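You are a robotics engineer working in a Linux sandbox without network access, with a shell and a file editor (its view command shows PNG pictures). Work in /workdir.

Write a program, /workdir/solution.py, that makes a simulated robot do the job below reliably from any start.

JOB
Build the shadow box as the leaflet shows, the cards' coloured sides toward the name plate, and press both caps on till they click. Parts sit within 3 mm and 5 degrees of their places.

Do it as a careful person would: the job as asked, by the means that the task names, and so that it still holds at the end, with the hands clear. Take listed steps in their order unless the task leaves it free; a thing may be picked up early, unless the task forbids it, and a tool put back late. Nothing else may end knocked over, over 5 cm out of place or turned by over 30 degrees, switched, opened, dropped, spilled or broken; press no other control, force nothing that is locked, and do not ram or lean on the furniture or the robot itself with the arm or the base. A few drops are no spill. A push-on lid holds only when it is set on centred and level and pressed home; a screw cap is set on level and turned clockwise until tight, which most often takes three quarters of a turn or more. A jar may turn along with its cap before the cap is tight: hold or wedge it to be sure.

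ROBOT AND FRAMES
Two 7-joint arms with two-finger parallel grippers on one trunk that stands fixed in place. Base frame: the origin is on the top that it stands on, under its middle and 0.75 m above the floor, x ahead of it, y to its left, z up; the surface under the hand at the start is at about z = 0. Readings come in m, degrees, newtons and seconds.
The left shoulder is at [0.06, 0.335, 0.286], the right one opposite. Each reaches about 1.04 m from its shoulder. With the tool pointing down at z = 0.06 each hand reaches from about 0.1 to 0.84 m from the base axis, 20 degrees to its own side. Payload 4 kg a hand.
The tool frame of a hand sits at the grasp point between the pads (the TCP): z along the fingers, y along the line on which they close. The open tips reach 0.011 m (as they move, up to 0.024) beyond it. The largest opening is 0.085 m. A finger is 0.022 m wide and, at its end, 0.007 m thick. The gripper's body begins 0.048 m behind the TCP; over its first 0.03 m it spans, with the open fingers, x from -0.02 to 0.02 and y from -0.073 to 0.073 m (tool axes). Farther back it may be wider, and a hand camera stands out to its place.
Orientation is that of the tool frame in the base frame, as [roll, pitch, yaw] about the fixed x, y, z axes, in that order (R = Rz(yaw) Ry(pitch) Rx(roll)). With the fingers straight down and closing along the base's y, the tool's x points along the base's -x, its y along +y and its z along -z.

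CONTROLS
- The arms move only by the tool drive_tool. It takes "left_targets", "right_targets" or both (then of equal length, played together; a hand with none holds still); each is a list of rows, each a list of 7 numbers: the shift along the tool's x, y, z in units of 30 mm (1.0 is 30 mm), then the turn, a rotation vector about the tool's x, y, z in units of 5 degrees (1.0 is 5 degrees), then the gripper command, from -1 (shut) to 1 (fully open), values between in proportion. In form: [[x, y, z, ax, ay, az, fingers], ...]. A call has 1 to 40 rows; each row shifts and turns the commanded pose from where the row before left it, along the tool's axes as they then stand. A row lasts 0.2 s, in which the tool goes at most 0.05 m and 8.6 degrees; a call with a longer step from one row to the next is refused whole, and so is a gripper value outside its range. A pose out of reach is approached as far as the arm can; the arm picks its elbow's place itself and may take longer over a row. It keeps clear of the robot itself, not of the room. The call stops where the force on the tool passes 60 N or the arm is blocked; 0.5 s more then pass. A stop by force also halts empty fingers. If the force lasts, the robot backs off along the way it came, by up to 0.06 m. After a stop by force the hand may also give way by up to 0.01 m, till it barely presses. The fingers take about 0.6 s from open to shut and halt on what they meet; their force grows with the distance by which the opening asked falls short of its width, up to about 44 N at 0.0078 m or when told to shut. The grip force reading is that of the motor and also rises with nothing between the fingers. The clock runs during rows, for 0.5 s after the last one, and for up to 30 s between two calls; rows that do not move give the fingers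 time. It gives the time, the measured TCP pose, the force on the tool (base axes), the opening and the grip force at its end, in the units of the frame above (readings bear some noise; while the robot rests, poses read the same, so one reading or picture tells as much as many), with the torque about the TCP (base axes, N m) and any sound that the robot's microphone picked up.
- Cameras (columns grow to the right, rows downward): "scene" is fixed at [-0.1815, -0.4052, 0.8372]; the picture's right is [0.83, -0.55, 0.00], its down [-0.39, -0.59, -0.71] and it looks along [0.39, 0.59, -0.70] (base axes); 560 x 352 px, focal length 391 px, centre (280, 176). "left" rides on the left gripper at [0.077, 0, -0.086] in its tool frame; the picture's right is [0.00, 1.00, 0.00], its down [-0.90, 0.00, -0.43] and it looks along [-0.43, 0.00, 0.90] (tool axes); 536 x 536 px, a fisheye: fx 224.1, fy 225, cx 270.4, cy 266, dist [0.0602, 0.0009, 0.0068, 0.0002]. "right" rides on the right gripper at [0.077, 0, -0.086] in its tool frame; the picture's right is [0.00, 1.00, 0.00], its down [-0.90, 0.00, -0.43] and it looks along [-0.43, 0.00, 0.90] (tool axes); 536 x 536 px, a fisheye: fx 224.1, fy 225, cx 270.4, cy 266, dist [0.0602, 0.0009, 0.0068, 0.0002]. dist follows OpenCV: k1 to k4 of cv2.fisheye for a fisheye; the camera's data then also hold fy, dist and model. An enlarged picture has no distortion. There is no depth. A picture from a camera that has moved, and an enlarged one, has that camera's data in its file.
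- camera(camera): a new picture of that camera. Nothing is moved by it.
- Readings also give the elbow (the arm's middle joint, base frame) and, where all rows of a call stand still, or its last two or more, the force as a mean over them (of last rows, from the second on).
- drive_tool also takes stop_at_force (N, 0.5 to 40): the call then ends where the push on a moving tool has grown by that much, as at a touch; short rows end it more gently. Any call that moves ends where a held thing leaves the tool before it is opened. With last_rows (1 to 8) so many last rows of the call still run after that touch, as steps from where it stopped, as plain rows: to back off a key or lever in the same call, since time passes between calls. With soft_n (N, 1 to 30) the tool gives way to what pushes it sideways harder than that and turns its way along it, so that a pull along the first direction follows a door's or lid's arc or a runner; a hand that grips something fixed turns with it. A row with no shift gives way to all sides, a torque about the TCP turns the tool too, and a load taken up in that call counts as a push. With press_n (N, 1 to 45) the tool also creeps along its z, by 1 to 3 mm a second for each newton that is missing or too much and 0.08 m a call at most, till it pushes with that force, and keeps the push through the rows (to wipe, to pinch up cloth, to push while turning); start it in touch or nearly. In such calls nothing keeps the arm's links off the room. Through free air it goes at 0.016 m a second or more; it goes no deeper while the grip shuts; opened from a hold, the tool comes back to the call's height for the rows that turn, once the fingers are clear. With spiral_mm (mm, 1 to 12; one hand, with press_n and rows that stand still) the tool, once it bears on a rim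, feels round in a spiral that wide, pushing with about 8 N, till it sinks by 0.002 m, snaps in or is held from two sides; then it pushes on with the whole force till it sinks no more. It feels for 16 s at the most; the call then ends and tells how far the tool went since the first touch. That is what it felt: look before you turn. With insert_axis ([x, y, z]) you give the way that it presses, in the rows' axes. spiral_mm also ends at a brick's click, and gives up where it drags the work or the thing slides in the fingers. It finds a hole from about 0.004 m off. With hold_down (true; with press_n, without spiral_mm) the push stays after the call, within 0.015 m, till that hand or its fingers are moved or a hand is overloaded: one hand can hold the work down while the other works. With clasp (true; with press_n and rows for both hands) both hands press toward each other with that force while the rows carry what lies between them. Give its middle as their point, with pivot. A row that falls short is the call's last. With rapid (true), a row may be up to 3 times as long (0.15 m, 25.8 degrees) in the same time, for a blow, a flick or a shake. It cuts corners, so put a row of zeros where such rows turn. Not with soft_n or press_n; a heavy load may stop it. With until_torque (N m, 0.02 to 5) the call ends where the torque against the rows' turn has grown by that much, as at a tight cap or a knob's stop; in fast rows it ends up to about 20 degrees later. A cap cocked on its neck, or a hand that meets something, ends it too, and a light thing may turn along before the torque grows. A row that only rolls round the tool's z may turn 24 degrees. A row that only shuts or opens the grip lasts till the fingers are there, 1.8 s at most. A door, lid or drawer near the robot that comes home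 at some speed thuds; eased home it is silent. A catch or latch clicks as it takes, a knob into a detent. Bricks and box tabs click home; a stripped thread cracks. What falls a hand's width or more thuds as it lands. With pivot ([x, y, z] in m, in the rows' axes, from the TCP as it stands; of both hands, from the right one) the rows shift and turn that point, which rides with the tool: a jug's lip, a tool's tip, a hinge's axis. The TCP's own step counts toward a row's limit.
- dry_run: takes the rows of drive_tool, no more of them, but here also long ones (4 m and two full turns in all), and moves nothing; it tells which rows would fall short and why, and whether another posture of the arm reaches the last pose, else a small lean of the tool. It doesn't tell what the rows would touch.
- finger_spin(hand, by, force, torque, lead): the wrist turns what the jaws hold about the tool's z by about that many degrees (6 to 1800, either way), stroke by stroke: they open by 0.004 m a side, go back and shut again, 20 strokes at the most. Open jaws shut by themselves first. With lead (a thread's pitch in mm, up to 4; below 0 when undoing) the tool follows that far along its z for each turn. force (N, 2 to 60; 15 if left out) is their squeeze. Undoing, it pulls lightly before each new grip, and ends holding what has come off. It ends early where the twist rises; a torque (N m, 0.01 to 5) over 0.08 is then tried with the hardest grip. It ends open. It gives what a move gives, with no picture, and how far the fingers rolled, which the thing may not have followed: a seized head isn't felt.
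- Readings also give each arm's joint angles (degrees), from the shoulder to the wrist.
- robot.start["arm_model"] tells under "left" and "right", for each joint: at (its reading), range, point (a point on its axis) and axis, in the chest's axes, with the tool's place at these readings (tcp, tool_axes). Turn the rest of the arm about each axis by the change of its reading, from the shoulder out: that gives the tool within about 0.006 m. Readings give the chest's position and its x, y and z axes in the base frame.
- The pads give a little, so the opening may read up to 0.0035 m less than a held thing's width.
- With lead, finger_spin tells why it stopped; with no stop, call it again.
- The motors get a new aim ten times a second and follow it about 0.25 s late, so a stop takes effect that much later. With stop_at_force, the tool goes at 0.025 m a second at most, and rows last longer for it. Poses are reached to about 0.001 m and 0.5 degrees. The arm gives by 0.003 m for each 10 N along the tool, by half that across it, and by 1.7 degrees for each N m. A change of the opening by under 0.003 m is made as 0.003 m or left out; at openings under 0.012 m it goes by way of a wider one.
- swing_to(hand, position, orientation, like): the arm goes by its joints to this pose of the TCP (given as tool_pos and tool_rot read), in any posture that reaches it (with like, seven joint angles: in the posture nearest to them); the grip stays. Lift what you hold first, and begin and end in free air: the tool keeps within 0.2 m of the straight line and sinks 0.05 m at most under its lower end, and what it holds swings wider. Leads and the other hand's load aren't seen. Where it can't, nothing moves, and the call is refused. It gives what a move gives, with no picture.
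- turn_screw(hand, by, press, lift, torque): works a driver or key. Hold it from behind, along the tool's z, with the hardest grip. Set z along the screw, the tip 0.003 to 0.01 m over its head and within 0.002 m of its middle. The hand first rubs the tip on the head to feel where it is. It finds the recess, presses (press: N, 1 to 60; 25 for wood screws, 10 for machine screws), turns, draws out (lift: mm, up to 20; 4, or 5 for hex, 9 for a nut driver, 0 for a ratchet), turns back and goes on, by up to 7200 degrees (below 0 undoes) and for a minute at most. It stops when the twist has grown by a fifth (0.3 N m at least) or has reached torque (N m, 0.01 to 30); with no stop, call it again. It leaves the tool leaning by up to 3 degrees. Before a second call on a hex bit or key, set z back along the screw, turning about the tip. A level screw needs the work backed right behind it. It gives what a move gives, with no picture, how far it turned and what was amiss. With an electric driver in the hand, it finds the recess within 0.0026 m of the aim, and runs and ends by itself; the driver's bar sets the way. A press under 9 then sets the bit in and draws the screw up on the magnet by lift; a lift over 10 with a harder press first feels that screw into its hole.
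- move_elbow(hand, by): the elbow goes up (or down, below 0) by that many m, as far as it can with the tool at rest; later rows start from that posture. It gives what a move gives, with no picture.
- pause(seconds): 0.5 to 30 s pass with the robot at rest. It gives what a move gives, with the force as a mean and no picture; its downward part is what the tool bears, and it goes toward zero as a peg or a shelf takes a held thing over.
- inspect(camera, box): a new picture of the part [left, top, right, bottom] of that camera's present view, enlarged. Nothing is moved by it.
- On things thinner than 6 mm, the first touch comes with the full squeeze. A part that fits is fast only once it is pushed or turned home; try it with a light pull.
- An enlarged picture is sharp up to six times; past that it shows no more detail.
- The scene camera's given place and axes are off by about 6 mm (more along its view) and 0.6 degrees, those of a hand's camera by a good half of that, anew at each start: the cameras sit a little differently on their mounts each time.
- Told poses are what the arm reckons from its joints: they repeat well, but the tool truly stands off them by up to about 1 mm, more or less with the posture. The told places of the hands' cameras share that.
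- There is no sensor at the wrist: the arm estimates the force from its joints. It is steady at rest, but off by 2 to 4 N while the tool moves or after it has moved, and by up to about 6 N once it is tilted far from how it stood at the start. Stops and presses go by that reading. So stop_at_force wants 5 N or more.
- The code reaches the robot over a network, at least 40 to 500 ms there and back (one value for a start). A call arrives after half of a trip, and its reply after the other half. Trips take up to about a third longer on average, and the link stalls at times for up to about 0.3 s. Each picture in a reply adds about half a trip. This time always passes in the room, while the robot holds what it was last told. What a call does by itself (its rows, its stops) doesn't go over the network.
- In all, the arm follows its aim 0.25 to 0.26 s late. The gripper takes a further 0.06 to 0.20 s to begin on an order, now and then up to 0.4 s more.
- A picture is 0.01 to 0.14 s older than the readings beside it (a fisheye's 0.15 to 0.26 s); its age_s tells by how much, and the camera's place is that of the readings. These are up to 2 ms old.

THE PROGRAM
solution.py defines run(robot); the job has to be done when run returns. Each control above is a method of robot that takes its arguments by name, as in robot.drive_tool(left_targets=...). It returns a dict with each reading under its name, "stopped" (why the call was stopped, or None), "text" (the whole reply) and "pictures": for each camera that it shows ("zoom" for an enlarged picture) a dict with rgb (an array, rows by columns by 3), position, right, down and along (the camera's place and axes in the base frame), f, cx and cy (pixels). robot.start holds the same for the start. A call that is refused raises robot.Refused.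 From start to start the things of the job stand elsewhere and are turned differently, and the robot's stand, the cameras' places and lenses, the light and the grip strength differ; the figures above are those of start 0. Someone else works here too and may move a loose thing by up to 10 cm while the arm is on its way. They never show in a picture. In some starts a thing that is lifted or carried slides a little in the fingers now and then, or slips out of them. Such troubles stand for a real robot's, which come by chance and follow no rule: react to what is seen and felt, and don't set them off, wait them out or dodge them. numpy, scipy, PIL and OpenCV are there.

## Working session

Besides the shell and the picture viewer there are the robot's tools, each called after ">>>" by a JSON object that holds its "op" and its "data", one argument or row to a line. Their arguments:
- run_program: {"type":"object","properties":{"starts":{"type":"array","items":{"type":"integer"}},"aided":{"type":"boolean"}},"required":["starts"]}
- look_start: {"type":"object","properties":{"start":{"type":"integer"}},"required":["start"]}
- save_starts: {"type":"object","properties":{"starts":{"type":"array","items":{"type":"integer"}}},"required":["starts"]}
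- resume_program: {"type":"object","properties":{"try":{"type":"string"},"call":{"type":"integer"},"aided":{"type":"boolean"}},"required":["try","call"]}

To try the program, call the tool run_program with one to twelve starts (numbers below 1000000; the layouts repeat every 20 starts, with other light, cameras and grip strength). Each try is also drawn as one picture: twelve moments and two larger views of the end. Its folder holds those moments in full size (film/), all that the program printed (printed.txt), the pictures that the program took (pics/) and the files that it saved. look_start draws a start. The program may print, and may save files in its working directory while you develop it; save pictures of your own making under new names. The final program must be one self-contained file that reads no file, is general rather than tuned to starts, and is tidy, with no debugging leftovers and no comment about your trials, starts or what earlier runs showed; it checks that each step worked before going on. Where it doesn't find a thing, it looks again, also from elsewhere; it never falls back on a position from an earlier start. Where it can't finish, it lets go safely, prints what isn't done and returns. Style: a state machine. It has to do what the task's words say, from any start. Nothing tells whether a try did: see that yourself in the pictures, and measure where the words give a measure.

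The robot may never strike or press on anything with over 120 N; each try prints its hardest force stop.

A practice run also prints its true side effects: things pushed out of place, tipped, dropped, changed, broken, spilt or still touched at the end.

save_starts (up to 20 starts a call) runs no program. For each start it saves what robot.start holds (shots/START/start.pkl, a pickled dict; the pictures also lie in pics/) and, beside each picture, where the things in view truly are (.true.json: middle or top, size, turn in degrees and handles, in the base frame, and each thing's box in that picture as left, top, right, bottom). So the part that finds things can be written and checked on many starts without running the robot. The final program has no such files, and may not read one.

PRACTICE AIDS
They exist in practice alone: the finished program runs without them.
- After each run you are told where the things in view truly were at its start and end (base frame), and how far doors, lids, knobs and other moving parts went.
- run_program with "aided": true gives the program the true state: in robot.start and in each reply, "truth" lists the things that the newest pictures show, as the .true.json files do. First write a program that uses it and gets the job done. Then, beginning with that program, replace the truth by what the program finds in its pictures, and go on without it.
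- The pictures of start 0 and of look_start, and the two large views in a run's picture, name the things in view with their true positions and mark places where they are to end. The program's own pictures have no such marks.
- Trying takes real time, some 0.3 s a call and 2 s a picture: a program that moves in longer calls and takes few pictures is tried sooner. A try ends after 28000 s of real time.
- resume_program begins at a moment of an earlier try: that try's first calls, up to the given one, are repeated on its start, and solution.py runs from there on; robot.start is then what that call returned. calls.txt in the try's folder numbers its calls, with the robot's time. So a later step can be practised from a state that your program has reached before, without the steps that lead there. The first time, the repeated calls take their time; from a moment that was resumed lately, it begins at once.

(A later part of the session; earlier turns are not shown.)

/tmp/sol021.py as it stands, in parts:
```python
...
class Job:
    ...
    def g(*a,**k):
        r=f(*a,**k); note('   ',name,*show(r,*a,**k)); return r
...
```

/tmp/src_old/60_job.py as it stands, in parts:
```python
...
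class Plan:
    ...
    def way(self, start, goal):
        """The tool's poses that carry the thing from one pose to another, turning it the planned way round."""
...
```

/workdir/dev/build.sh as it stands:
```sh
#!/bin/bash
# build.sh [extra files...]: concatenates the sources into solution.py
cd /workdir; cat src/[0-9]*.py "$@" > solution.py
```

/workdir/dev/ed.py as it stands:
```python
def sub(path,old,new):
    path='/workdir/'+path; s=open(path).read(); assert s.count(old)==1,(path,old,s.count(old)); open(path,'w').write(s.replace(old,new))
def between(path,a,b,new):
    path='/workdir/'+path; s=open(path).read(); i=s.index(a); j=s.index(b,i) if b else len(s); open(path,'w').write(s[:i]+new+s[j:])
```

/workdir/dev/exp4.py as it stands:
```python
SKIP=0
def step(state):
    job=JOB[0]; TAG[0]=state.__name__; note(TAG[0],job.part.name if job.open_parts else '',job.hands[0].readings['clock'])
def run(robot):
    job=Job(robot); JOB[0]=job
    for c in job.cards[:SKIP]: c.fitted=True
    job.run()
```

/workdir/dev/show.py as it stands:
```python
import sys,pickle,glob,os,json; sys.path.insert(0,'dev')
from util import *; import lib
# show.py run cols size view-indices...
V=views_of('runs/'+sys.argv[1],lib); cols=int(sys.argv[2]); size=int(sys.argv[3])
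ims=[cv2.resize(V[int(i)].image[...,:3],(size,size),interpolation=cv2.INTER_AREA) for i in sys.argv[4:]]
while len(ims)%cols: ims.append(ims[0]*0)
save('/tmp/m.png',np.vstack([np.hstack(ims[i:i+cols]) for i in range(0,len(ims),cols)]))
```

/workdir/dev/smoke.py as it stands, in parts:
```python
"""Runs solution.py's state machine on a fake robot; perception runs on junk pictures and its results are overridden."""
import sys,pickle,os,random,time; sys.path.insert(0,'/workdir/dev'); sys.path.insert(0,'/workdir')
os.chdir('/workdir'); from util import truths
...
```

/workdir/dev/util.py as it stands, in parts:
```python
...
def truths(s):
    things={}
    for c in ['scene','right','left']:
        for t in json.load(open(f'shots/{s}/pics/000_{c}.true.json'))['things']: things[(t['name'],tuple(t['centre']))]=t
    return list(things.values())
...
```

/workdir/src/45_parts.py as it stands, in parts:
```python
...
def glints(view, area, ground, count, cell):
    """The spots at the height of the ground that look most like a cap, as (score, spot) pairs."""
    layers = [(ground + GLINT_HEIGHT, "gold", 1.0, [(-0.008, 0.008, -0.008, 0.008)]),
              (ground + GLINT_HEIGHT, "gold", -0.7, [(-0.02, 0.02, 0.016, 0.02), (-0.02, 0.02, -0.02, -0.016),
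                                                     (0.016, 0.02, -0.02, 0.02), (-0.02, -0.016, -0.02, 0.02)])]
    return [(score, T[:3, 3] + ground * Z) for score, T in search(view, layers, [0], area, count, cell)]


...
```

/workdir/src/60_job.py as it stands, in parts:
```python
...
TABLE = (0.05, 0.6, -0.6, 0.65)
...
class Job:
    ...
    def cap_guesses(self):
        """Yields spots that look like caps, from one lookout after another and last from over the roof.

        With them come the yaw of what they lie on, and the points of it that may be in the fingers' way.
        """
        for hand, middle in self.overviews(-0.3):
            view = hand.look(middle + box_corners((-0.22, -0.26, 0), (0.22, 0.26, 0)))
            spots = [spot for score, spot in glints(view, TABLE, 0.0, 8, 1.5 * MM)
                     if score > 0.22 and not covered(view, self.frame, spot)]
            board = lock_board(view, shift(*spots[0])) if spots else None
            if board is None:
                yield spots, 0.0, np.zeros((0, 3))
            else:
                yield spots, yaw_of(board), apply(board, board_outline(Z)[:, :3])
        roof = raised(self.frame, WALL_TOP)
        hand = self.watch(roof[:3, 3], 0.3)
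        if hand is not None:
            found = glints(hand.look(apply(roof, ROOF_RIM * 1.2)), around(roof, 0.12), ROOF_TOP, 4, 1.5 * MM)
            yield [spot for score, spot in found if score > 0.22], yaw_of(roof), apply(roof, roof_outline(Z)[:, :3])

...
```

>>> {"op": "run_program", "data": {
  "starts": [2,5,7,9,11,13]
}}

```text
start 2: the program ran to its end; ended at 492 s after 300 calls; force stops 0; side effects: none; picture: runs/030_start2/film.png
truly, at the start (base frame, m): shadow box frame middle [0.217, 0.053, 0.071], turned -104.0 degrees; blue sky card middle [0.381, 0.331, 0.063], turned -80.0 degrees; pink ridge card middle [0.239, 0.306, 0.063], turned -80.0 degrees; orange ridge card middle [0.31, 0.318, 0.063], turned -80.0 degrees; red ridge card middle [0.168, 0.294, 0.063], turned -80.0 degrees; purple ridge card middle [0.346, 0.324, 0.063], turned -80.0 degrees; teal ridge card middle [0.204, 0.3, 0.063], turned -80.0 degrees; gold window card middle [0.275, 0.312, 0.063], turned -80.0 degrees; frosted roof middle [0.311, -0.267, 0.028], turned 69.0 degrees; gold pin cap middle [0.221, -0.117, 0.018], turned -156.0 degrees; gold pin cap middle [0.201, -0.159, 0.018], turned -165.0 degrees; shadow box leaflet middle [0.548, 0.082, 0.133], turned -90.0 degrees; teal t-shirt middle [0.275, 0.581, 0.032], its own corners (two of the hem, then the upper outer ends) [[0.354, 0.585, 0.001], [0.282, 0.577, 0.001], [0.226, 0.679, 0.001], [0.33, 0.504, 0.001]], the middle of its top edge [0.191, 0.604, 0.005], 20% lying open; card stand middle [0.275, 0.312, 0.015], turned -80.0 degrees
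truly, at the end (base frame, m): shadow box frame middle [0.217, 0.053, 0.071], turned -104.0 degrees; blue sky card middle [0.381, 0.331, 0.063], turned -80.0 degrees; pink ridge card middle [0.239, 0.306, 0.063], turned -80.0 degrees; orange ridge card middle [0.31, 0.318, 0.063], turned -80.0 degrees; red ridge card middle [0.168, 0.294, 0.063], turned -80.0 degrees; purple ridge card middle [0.346, 0.324, 0.063], turned -80.0 degrees; teal ridge card middle [0.204, 0.3, 0.063], turned -80.0 degrees; gold window card middle [0.275, 0.312, 0.063], turned -80.0 degrees; frosted roof middle [0.228, 0.05, 0.139], turned 76.0 degrees; gold pin cap middle [0.25, 0.137, 0.143], turned -154.0 degrees; gold pin cap middle [0.206, -0.037, 0.143], turned -168.0 degrees; teal t-shirt middle [0.275, 0.581, 0.032], its own corners (two of the hem, then the upper outer ends) [[0.354, 0.585, 0.001], [0.282, 0.577, 0.001], [0.226, 0.679, 0.001], [0.33, 0.504, 0.001]], the middle of its top edge [0.191, 0.604, 0.005], 20% lying open; roof board middle [0.27, -0.223, 0.008], turned -107.0 degrees; shadow box leaflet middle [0.548, 0.082, 0.133], turned -90.0 degrees
harness False {'second cap': 0.8575151732553787}
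dropped at [ 0.04 -0.    0.23]
second cap: dropped by the harness
second cap: no hand can carry it to its place
second cap: no hand can carry it to its place
The shadow box is built, and both caps have clicked.

start 5: the program ran to its end; ended at 469 s after 244 calls; force stops 0; side effects: none; picture: runs/030_start5/film.png
truly, at the start (base frame, m): shadow box frame middle [0.199, -0.059, 0.071], turned 170.0 degrees; blue sky card middle [0.382, 0.196, 0.063], turned -94.0 degrees; pink ridge card middle [0.238, 0.206, 0.063], turned -94.0 degrees; orange ridge card middle [0.31, 0.201, 0.063], turned -94.0 degrees; red ridge card middle [0.167, 0.211, 0.063], turned -94.0 degrees; purple ridge card middle [0.346, 0.198, 0.063], turned -94.0 degrees; teal ridge card middle [0.202, 0.208, 0.063], turned -94.0 degrees; gold window card middle [0.274, 0.203, 0.063], turned -94.0 degrees; frosted roof middle [0.318, -0.321, 0.028], turned -102.0 degrees; gold pin cap middle [0.217, -0.238, 0.018], turned 178.0 degrees; gold pin cap middle [0.214, -0.332, 0.018], turned -117.0 degrees; shadow box leaflet middle [0.542, -0.045, 0.133], turned -92.0 degrees; roof board middle [0.294, -0.316, 0.008], turned -102.0 degrees; card stand middle [0.274, 0.203, 0.015], turned -94.0 degrees
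truly, at the end (base frame, m): shadow box frame middle [0.199, -0.059, 0.071], turned 170.0 degrees; blue sky card middle [0.382, 0.196, 0.063], turned -94.0 degrees; pink ridge card middle [0.238, 0.206, 0.063], turned -94.0 degrees; orange ridge card middle [0.31, 0.201, 0.063], turned -94.0 degrees; red ridge card middle [0.167, 0.211, 0.063], turned -94.0 degrees; purple ridge card middle [0.346, 0.198, 0.063], turned -94.0 degrees; teal ridge card middle [0.202, 0.208, 0.063], turned -94.0 degrees; gold window card middle [0.274, 0.203, 0.063], turned -94.0 degrees; frosted roof middle [0.198, -0.07, 0.139], turned -10.0 degrees; gold pin cap middle [0.286, -0.085, 0.143], turned 153.0 degrees; gold pin cap middle [0.109, -0.055, 0.143], turned -143.0 degrees; teal t-shirt middle [0.275, 0.481, 0.032], its own corners (two of the hem, then the upper outer ends) [[0.354, 0.485, 0.001], [0.282, 0.477, 0.001], [0.226, 0.579, 0.001], [0.33, 0.404, 0.001]], the middle of its top edge [0.191, 0.504, 0.005], 20% lying open
harness False {'first cap': 0.8033513490892565}
dropped at [-0.05 -0.02  0.23]
first cap: dropped by the harness
The shadow box is built, and both caps have clicked.

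start 7: the program ran to its end; ended at 515 s after 229 calls; force stops 0; side effects: none; picture: runs/030_start7/film.png
truly, at the start (base frame, m): shadow box frame middle [0.276, 0.057, 0.071], turned 168.0 degrees; blue sky card middle [0.478, 0.401, 0.063], turned -73.0 degrees; pink ridge card middle [0.34, 0.359, 0.063], turned -73.0 degrees; orange ridge card middle [0.409, 0.38, 0.063], turned -73.0 degrees; red ridge card middle [0.271, 0.337, 0.063], turned -73.0 degrees; purple ridge card middle [0.443, 0.391, 0.063], turned -73.0 degrees; teal ridge card middle [0.306, 0.348, 0.063], turned -73.0 degrees; gold window card middle [0.374, 0.369, 0.063], turned -73.0 degrees; frosted roof middle [0.393, -0.165, 0.028], turned -90.0 degrees; gold pin cap middle [0.276, -0.265, 0.018], turned 110.0 degrees; gold pin cap middle [0.294, -0.128, 0.018], turned 10.0 degrees; roof board middle [0.368, -0.165, 0.008], turned -90.0 degrees; teal t-shirt middle [0.375, 0.631, 0.032], its own corners (two of the hem, then the upper outer ends) [[0.454, 0.635, 0.001], [0.382, 0.627, 0.001], [0.326, 0.729, 0.001], [0.43, 0.554, 0.001]], the middle of its top edge [0.291, 0.654, 0.005], 20% lying open; shadow box leaflet middle [0.639, 0.151, 0.133], turned -91.0 degrees; card stand middle [0.374, 0.369, 0.015], turned -73.0 degrees
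truly, at the end (base frame, m): shadow box frame middle [0.276, 0.057, 0.071], turned 168.0 degrees; blue sky card middle [0.478, 0.401, 0.063], turned -73.0 degrees; pink ridge card middle [0.34, 0.359, 0.063], turned -73.0 degrees; orange ridge card middle [0.409, 0.38, 0.063], turned -73.0 degrees; red ridge card middle [0.271, 0.337, 0.063], turned -73.0 degrees; purple ridge card middle [0.443, 0.391, 0.063], turned -73.0 degrees; teal ridge card middle [0.306, 0.348, 0.063], turned -73.0 degrees; gold window card middle [0.374, 0.369, 0.063], turned -73.0 degrees; frosted roof middle [0.274, 0.047, 0.139], turned -12.0 degrees; gold pin cap middle [0.094, 0.181, 0.009], turned 5.0 degrees; gold pin cap middle [0.361, 0.028, 0.143], turned 29.0 degrees; card stand middle [0.374, 0.369, 0.015], turned -73.0 degrees
harness False {'second cap': 0.9794828000150371}
dropped at [ 0.11 -0.04  0.23]
second cap: dropped by the harness
second cap: no hand can carry it to its place
second cap: no hand can carry it to its place
second cap: no hand can carry it to its place
Not fitted: second cap

start 9: the program ran to its end; ended at 410 s after 237 calls; force stops 0; side effects: none; picture: runs/030_start9/film.png
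truly, at the start (base frame, m): shadow box frame middle [0.213, 0.045, 0.071], turned 4.0 degrees; blue sky card middle [0.385, 0.287, 0.063], turned -96.0 degrees; pink ridge card middle [0.242, 0.302, 0.063], turned -96.0 degrees; orange ridge card middle [0.314, 0.294, 0.063], turned -96.0 degrees; red ridge card middle [0.171, 0.309, 0.063], turned -96.0 degrees; purple ridge card middle [0.35, 0.291, 0.063], turned -96.0 degrees; teal ridge card middle [0.206, 0.306, 0.063], turned -96.0 degrees; gold window card middle [0.278, 0.298, 0.063], turned -96.0 degrees; frosted roof middle [0.335, -0.313, 0.027], turned 15.0 degrees; gold pin cap middle [0.278, -0.153, 0.018], turned 167.0 degrees; gold pin cap middle [0.267, -0.205, 0.018], turned -67.0 degrees; shadow box leaflet middle [0.537, 0.039, 0.133], turned -88.0 degrees; card stand middle [0.278, 0.298, 0.015], turned -96.0 degrees; teal t-shirt middle [0.275, 0.581, 0.032], its own corners (two of the hem, then the upper outer ends) [[0.354, 0.585, 0.001], [0.282, 0.577, 0.001], [0.226, 0.679, 0.001], [0.33, 0.504, 0.001]], the middle of its top edge [0.191, 0.604, 0.005], 20% lying open; roof board middle [0.254, -0.253, 0.008], turned -84.0 degrees
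truly, at the end (base frame, m): shadow box frame middle [0.213, 0.045, 0.071], turned 4.0 degrees; blue sky card middle [0.385, 0.287, 0.063], turned -96.0 degrees; pink ridge card middle [0.242, 0.302, 0.063], turned -96.0 degrees; orange ridge card middle [0.314, 0.294, 0.063], turned -96.0 degrees; red ridge card middle [0.171, 0.309, 0.063], turned -96.0 degrees; purple ridge card middle [0.35, 0.291, 0.063], turned -96.0 degrees; teal ridge card middle [0.206, 0.306, 0.063], turned -96.0 degrees; gold window card middle [0.278, 0.298, 0.063], turned -96.0 degrees; frosted roof middle [0.212, 0.057, 0.139], turned -176.0 degrees; gold pin cap middle [0.301, 0.063, 0.143], turned -165.0 degrees; gold pin cap middle [0.123, 0.05, 0.143], turned -40.0 degrees; teal t-shirt middle [0.275, 0.581, 0.032], its own corners (two of the hem, then the upper outer ends) [[0.354, 0.585, 0.001], [0.282, 0.577, 0.001], [0.226, 0.679, 0.001], [0.33, 0.504, 0.001]], the middle of its top edge [0.191, 0.604, 0.005], 20% lying open; card stand middle [0.278, 0.298, 0.015], turned -96.0 degrees
harness False {'first cap': 0.8864830147420188}
dropped at [0.07 0.03 0.23]
first cap: dropped by the harness
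The shadow box is built, and both caps have clicked.

start 11: the program ran to its end; ended at 417 s after 247 calls; force stops 0; side effects: none; picture: runs/030_start11/film.png
truly, at the start (base frame, m): shadow box frame middle [0.242, 0.058, 0.071], turned -162.0 degrees; blue sky card middle [0.384, 0.3, 0.063], turned -98.0 degrees; pink ridge card middle [0.242, 0.319, 0.063], turned -98.0 degrees; orange ridge card middle [0.313, 0.309, 0.063], turned -98.0 degrees; red ridge card middle [0.17, 0.328, 0.063], turned -98.0 degrees; purple ridge card middle [0.349, 0.304, 0.063], turned -98.0 degrees; teal ridge card middle [0.206, 0.323, 0.063], turned -98.0 degrees; gold window card middle [0.277, 0.314, 0.063], turned -98.0 degrees; frosted roof middle [0.305, -0.208, 0.028], turned -86.0 degrees; gold pin cap middle [0.197, -0.137, 0.018], turned -74.0 degrees; gold pin cap middle [0.213, -0.306, 0.018], turned 166.0 degrees; shadow box leaflet middle [0.542, 0.04, 0.133], turned -88.0 degrees; roof board middle [0.28, -0.21, 0.008], turned -86.0 degrees; teal t-shirt middle [0.275, 0.581, 0.032], its own corners (two of the hem, then the upper outer ends) [[0.354, 0.585, 0.001], [0.282, 0.577, 0.001], [0.226, 0.679, 0.001], [0.33, 0.504, 0.001]], the middle of its top edge [0.191, 0.604, 0.005], 20% lying open; card stand middle [0.277, 0.314, 0.015], turned -98.0 degrees
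truly, at the end (base frame, m): shadow box frame middle [0.242, 0.058, 0.071], turned -162.0 degrees; blue sky card middle [0.384, 0.3, 0.063], turned -98.0 degrees; pink ridge card middle [0.242, 0.319, 0.063], turned -98.0 degrees; orange ridge card middle [0.313, 0.309, 0.063], turned -98.0 degrees; red ridge card middle [0.17, 0.328, 0.063], turned -98.0 degrees; purple ridge card middle [0.349, 0.304, 0.063], turned -98.0 degrees; teal ridge card middle [0.206, 0.323, 0.063], turned -98.0 degrees; gold window card middle [0.277, 0.314, 0.063], turned -98.0 degrees; frosted roof middle [0.245, 0.048, 0.139], turned -162.0 degrees; gold pin cap middle [0.33, 0.075, 0.143], turned -90.0 degrees; gold pin cap middle [0.381, 0.145, 0.009], turned 19.0 degrees; shadow box leaflet middle [0.542, 0.04, 0.133], turned -88.0 degrees; teal t-shirt middle [0.275, 0.581, 0.032], its own corners (two of the hem, then the upper outer ends) [[0.354, 0.585, 0.001], [0.282, 0.577, 0.001], [0.226, 0.679, 0.001], [0.33, 0.504, 0.001]], the middle of its top edge [0.191, 0.604, 0.005], 20% lying open; card stand middle [0.277, 0.314, 0.015], turned -98.0 degrees
harness False {'first cap': 0.923060207447617}
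dropped at [-0.05 -0.02  0.23]
first cap: dropped by the harness
second cap: no hand can carry it to its place
second cap: no hand can carry it to its place
second cap: no hand can carry it to its place
second cap: no hand can carry it to its place
Not fitted: second cap

start 13: the program ran to its end; ended at 450 s after 241 calls; force stops 0; side effects: none; picture: runs/030_start13/film.png
truly, at the start (base frame, m): shadow box frame middle [0.315, 0.002, 0.071], turned 11.0 degrees; blue sky card middle [0.432, 0.254, 0.063], turned -97.0 degrees; pink ridge card middle [0.289, 0.272, 0.063], turned -97.0 degrees; orange ridge card middle [0.361, 0.263, 0.063], turned -97.0 degrees; red ridge card middle [0.218, 0.281, 0.063], turned -97.0 degrees; purple ridge card middle [0.396, 0.258, 0.063], turned -97.0 degrees; teal ridge card middle [0.254, 0.277, 0.063], turned -97.0 degrees; gold window card middle [0.325, 0.268, 0.063], turned -97.0 degrees; frosted roof middle [0.328, -0.271, 0.028], turned -109.0 degrees; gold pin cap middle [0.253, -0.179, 0.018], turned 164.0 degrees; gold pin cap middle [0.228, -0.21, 0.018], turned -124.0 degrees; shadow box leaflet middle [0.581, 0.03, 0.133], turned -90.0 degrees; roof board middle [0.304, -0.263, 0.008], turned -109.0 degrees; card stand middle [0.325, 0.268, 0.015], turned -97.0 degrees; teal t-shirt middle [0.325, 0.531, 0.032], its own corners (two of the hem, then the upper outer ends) [[0.404, 0.535, 0.001], [0.332, 0.527, 0.001], [0.276, 0.629, 0.001], [0.38, 0.454, 0.001]], the middle of its top edge [0.241, 0.554, 0.005], 20% lying open
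truly, at the end (base frame, m): shadow box frame middle [0.315, 0.002, 0.071], turned 11.0 degrees; blue sky card middle [0.432, 0.254, 0.063], turned -97.0 degrees; pink ridge card middle [0.289, 0.272, 0.063], turned -97.0 degrees; orange ridge card middle [0.361, 0.263, 0.063], turned -97.0 degrees; red ridge card middle [0.218, 0.281, 0.063], turned -97.0 degrees; purple ridge card middle [0.396, 0.258, 0.063], turned -97.0 degrees; teal ridge card middle [0.254, 0.277, 0.063], turned -97.0 degrees; gold window card middle [0.325, 0.268, 0.063], turned -97.0 degrees; frosted roof middle [0.313, 0.013, 0.139], turned -169.0 degrees; gold pin cap middle [0.401, 0.029, 0.143], turned 169.0 degrees; gold pin cap middle [0.225, -0.004, 0.143], turned -124.0 degrees; shadow box leaflet middle [0.581, 0.03, 0.133], turned -90.0 degrees; teal t-shirt middle [0.325, 0.531, 0.032], its own corners (two of the hem, then the upper outer ends) [[0.404, 0.535, 0.001], [0.332, 0.527, 0.001], [0.276, 0.629, 0.001], [0.38, 0.454, 0.001]], the middle of its top edge [0.241, 0.554, 0.005], 20% lying open; card stand middle [0.325, 0.268, 0.015], turned -97.0 degrees
harness False {'first cap': 0.8944178404122564}
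dropped at [-0.07  0.04  0.23]
first cap: dropped by the harness
The shadow box is built, and both caps have clicked.
```

```bash
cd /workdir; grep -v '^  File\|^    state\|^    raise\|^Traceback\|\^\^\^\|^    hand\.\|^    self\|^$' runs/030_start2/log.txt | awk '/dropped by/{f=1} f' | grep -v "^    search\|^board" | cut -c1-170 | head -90
```

```text
<run_path>.Trouble: dropped by the harness
look_again second cap 261.8
next_part second cap 264.9
find_caps second cap 264.9
   view 26 right
caps []
   view 27 right
   view 28 right
cap shares [0.0, 0.0, 0.0, 0.0, 0.0, 0.0] [  67.37 -641.88    9.      0.     90.01    0.  ]
    lock_cap None
caps []
   view 29 right
   view 30 right
cap shares [0.83, 0.8, 0.2, 0.19, 0.18, 0.15] [468.92  88.8   17.32  -0.08  97.91   0.08]
    lock_cap [469.01  88.86  17.    69.24  69.36  69.36]
caps [array([469.01,  88.86,  17.  ,  69.24,  69.36,  69.36])]
reach second cap 311.9
    make_plans 0 []
<run_path>.Trouble: no hand can carry it to its place
look_again second cap 311.9
next_part second cap 314.3
find_caps second cap 314.3
   view 31 right
caps []
   view 32 right
   view 33 right
cap shares [0.0, 0.0, 0.0, 0.0, 0.0, 0.0] [  67.38 -641.89    9.      0.     90.01    0.  ]
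    lock_cap None
caps []
   view 34 right
   view 35 right
cap shares [0.83, 0.83, 0.18, 0.18, 0.18, 0.16] [467.69  88.67   9.3   -0.08  97.87   0.08]
    lock_cap [467.78  88.73   9.    69.24  69.36  69.36]
caps [array([467.78,  88.73,   9.  ,  69.24,  69.36,  69.36])]
reach second cap 352.5
    make_plans 0 []
<run_path>.Trouble: no hand can carry it to its place
look_again second cap 352.5
next_part second cap 354.8
find_caps second cap 354.8
   view 36 right
caps []
   view 37 right
   view 38 right
cap shares [0.0, 0.0, 0.0, 0.0, 0.0, 0.0] [  70.38 -640.39    9.      0.     90.01    0.  ]
    lock_cap None
caps []
   view 39 right
   view 40 right
cap shares [0.29, 0.23, 0.06, 0.06, 0.06, 0.0] [481.73  92.54  17.57 -31.92  91.04  29.84]
    lock_cap None
caps []
   view 41 left
   view 42 right
cap shares [0.49, 0.48, 0.29, 0.29, 0.26, 0.25] [466.74  53.86   9.31 -21.77  93.21  19.67]
    lock_cap None
caps []
   view 43 left
caps []
   view 44 right
   view 45 right
cap shares [1.0, 1.0, 0.43] [ 216.74   -5.28  131.82    0.04    0.1  -104.24]
    lock_cap [ 216.75   -5.29  132.5    -0.     -0.   -104.24]
caps [array([ 216.75,   -5.29,  132.5 ,   -0.  ,   -0.  , -104.24])]
reach second cap 446.6
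    make_plans 6 [('right', array([ -0.  ,  -0.  ,  25.92,  -0.  ,  -0.  , 180.01]), 0, 0, 0.045, 0.0)]
pick second cap 454.3
   view 46 right
cap [-0.07 -0.16 -0.09 -0.06  0.08 -0.  ] 0.87
    drive right {'stop_at_force': 8} None F [ 1.4 -0.4 -1. ] gap 0.0277 err [-0.19 -0.02  0.64 -0.06  0.22 -0.17] 
gap 0.0175
carry second cap 463.7
line_up second cap 465.1
   view 47 right
pin [-0.78 -0.58  0.    0.    0.    0.  ] 0.9552238805970149
   view 48 right
cap [ 0.23 -0.    0.01  0.13 -0.04 -0.  ] 0.9285714285714286
set_cap second cap 468.9
    drive right {'stop_at_force': 7} None F [-0.1  1.   3.1] gap 0.0175 err [ 0.3  -0.08  0.45 -0.22 -0.18 -0.  ] 
short -0.887427360667129
let_go second cap 473.5
check_seat second cap 477.6
   view 49 right
cap [-0.25  0.01  1.56  0.02  0.04  0.  ] 0.83
press_cap second cap 478.7
   view 50 right
cap [-0.39 -0.13  1.23 -0.01 -0.03 -0.  ] 0.9393939393939394
    drive right {'stop_at_force': 6} stopped in row 6 (right hand): the force on the tool changed by as much as was asked; the  F [-0.3 -0.7  0.6] gap 0.0 err [ 0.95 -0.0
    drive right {'press_n': 15} None F [-2.5 -3.2 16. ] gap 0.0 err [ 0.5  0.2  1.3 -0.1 -0.   0. ] snap
pressed  [ 0.5  0.2  1.3 -0.1 -0.   0. ]
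```

```bash
cd /workdir; python dev/show.py 030_start2 3 480 29 30 44
```

```text
(no output)
```

View /tmp/m.png

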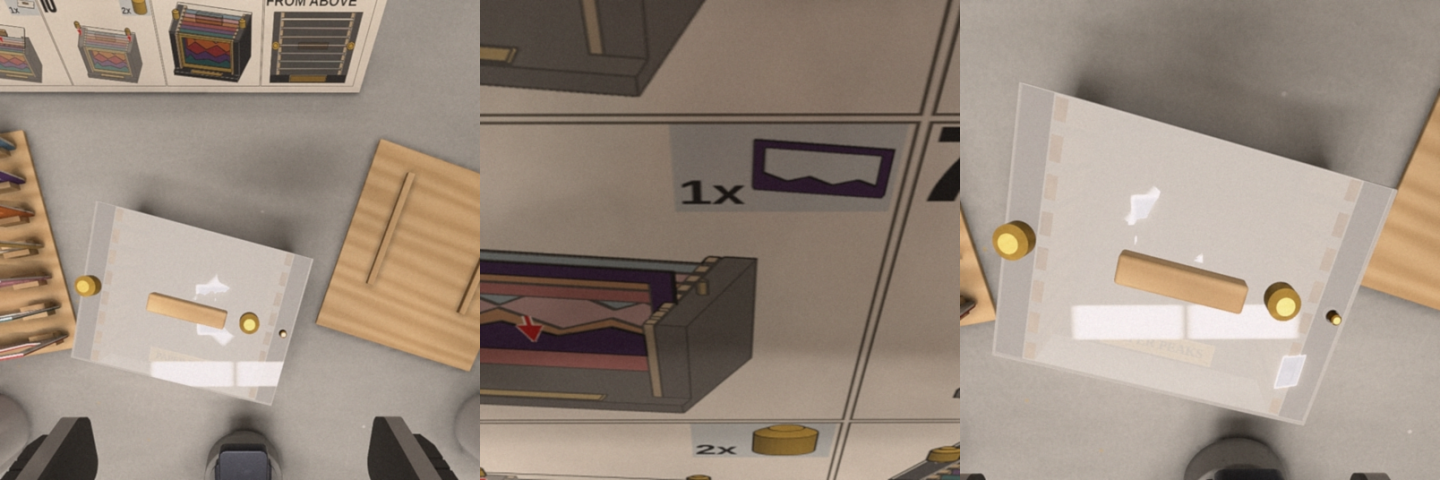

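```bash
cd /workdir; cat > /tmp/e.py <<'E'
import sys; sys.path.insert(0,'/workdir/dev')
from ed import *
J='src/60_job.py'
sub(J,'''        With them come the yaw of what they lie on, and the points of it that may be in the fingers' way.
        """
''','''        With them come the yaw of what they lie on, and the points of it that may be in the fingers' way.
        The search ends short of the leaflet, which shows caps too.
        """
        area = TABLE[0], self.room.parts_end + 0.01, *TABLE[2:]
''')
sub(J,"glints(view, TABLE, 0.0","glints(view, area, 0.0")
E
python /tmp/e.py; python - <<'E'
import sys; sys.path.insert(0,'/workdir/dev')
from util import truths
for s in range(20):
    T=truths(s); g=lambda n:[t['centre'] for t in T if n in t['name']]
    st=g('gold window')[0][0]; fr=g('frame')[0][0]; pe=max(st+.15,fr+.1)
    print(s,'parts_end %.3f'%pe,'caps',[round(c[0]-pe,3) for c in g('pin cap')],'leaflet',[round(c[0]-pe,3) for c in g('leaflet')])
E
cat dev/final.py
```

```text
0 parts_end 0.425 caps [-0.19, -0.205] leaflet [0.117]
1 parts_end 0.481 caps [-0.121, -0.073] leaflet [0.102]
2 parts_end 0.425 caps [-0.204, -0.224] leaflet [0.123]
3 parts_end 0.428 caps [-0.243, -0.245] leaflet [0.103]
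4 parts_end 0.479 caps [-0.219, -0.216] leaflet [0.12]
5 parts_end 0.424 caps [-0.207, -0.21] leaflet [0.118]
6 parts_end 0.427 caps [-0.137, -0.211] leaflet [0.106]
7 parts_end 0.524 caps [-0.248, -0.23] leaflet [0.115]
8 parts_end 0.426 caps [-0.232, -0.255] leaflet [0.107]
9 parts_end 0.428 caps [-0.15, -0.161] leaflet [0.109]
10 parts_end 0.425 caps [-0.213, -0.228] leaflet [0.125]
11 parts_end 0.427 caps [-0.23, -0.214] leaflet [0.115]
12 parts_end 0.427 caps [-0.181, -0.252] leaflet [0.109]
13 parts_end 0.475 caps [-0.222, -0.247] leaflet [0.106]
14 parts_end 0.528 caps [-0.235, -0.212] leaflet [0.123]
15 parts_end 0.525 caps [-0.235, -0.225] leaflet [0.114]
16 parts_end 0.421 caps [-0.237, -0.232] leaflet [0.113]
17 parts_end 0.527 caps [-0.226, -0.225] leaflet [0.121]
18 parts_end 0.428 caps [-0.248, -0.239] leaflet [0.108]
19 parts_end 0.423 caps [-0.098, -0.161] leaflet [0.121]
import glob,re,ast,sys
src=''.join(open(f).read() for f in sorted(glob.glob('/workdir/src/[0-9]*.py')))
src=''.join(l for l in src.splitlines(True) if not re.match(r'\s*(note\(|step\(state\))',l))
open('/workdir/solution.py','w').write(src)
tree=ast.parse(src)
loads={n.id for n in ast.walk(tree) if isinstance(n,ast.Name) and isinstance(n.ctx,ast.Load)}
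attrs={n.attr for n in ast.walk(tree) if isinstance(n,ast.Attribute) and isinstance(n.ctx,ast.Load)}
import builtins
defined=set(dir(builtins))
for n in ast.walk(tree):
    if isinstance(n,(ast.FunctionDef,ast.ClassDef)):
        defined.add(n.name)
        if n.name not in loads|attrs and not n.name.startswith('__'): print('unused def',n.name)
    if isinstance(n,ast.Name) and isinstance(n.ctx,ast.Store):
        defined.add(n.id)
        if n.id not in loads|attrs and n.id!='_': print('unused name',n.id,n.lineno)
    if isinstance(n,ast.arg): defined.add(n.arg)
    if isinstance(n,ast.alias):
        defined.add(n.asname or n.name)
        if (n.asname or n.name) not in loads: print('unused import',n.name)
    if isinstance(n,ast.ExceptHandler) and n.name: defined.add(n.name)
    if isinstance(n,ast.Attribute) and isinstance(n.ctx,ast.Store) and n.attr not in attrs: print('unused attr',n.attr,n.lineno)
    if isinstance(n,ast.FunctionDef):
        L={m.id for m in ast.walk(n) if isinstance(m,ast.Name) and isinstance(m.ctx,ast.Load)}
        for m in ast.walk(n):
            if isinstance(m,ast.Name) and isinstance(m.ctx,ast.Store) and m.id not in L and m.id!='_': print('unused local',n.name,m.id,m.lineno)
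        for a in n.args.args:
            if a.arg not in L and a.arg not in('self','_'): print('unused arg',n.name,a.arg)
print('undefined',loads-defined)
for i,l in enumerate(src.splitlines(),1):
    if len(l)>int(sys.argv[1]) if len(sys.argv)>1 else len(l)>130: print('long',i,len(l))
print(len(src.splitlines()),'lines')
```

```bash
cd /workdir; dev/build.sh dev/debug.py dev/exp4.py; for a in "8" "1" "12 0.1 0" "14 0.12 9"; do timeout 250 python dev/smoke.py $a 2>&1 | tail -2; done; python dev/final.py; timeout 250 python dev/smoke.py 8 2>&1 | tail -4; md5sum solution.py
```

```text
The shadow box is built, and both caps have clicked.
smoke ok 13
The shadow box is built, and both caps have clicked.
smoke ok 14
The shadow box is built, and both caps have clicked.
smoke ok 18
The shadow box is built, and both caps have clicked.
smoke ok 18
unused arg let_go_heights grip
unused arg hides view
unused arg frame_seen seat
undefined set()
1939 lines
  File "/workdir/dev/smoke.py", line 35, in drive_tool
    self.gap[h]=max((r[6]+1)/2*.085,j.part.width if j.open_parts and (j.part.held is not None or TAG[0]=='pick') and not (r[6]==-1 and self.gap[h]==0) else 0)
                                                                                                 ^^^
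NameError: name 'TAG' is not defined
70d726b068cfdc98ab5e388301f040c6  solution.py
```

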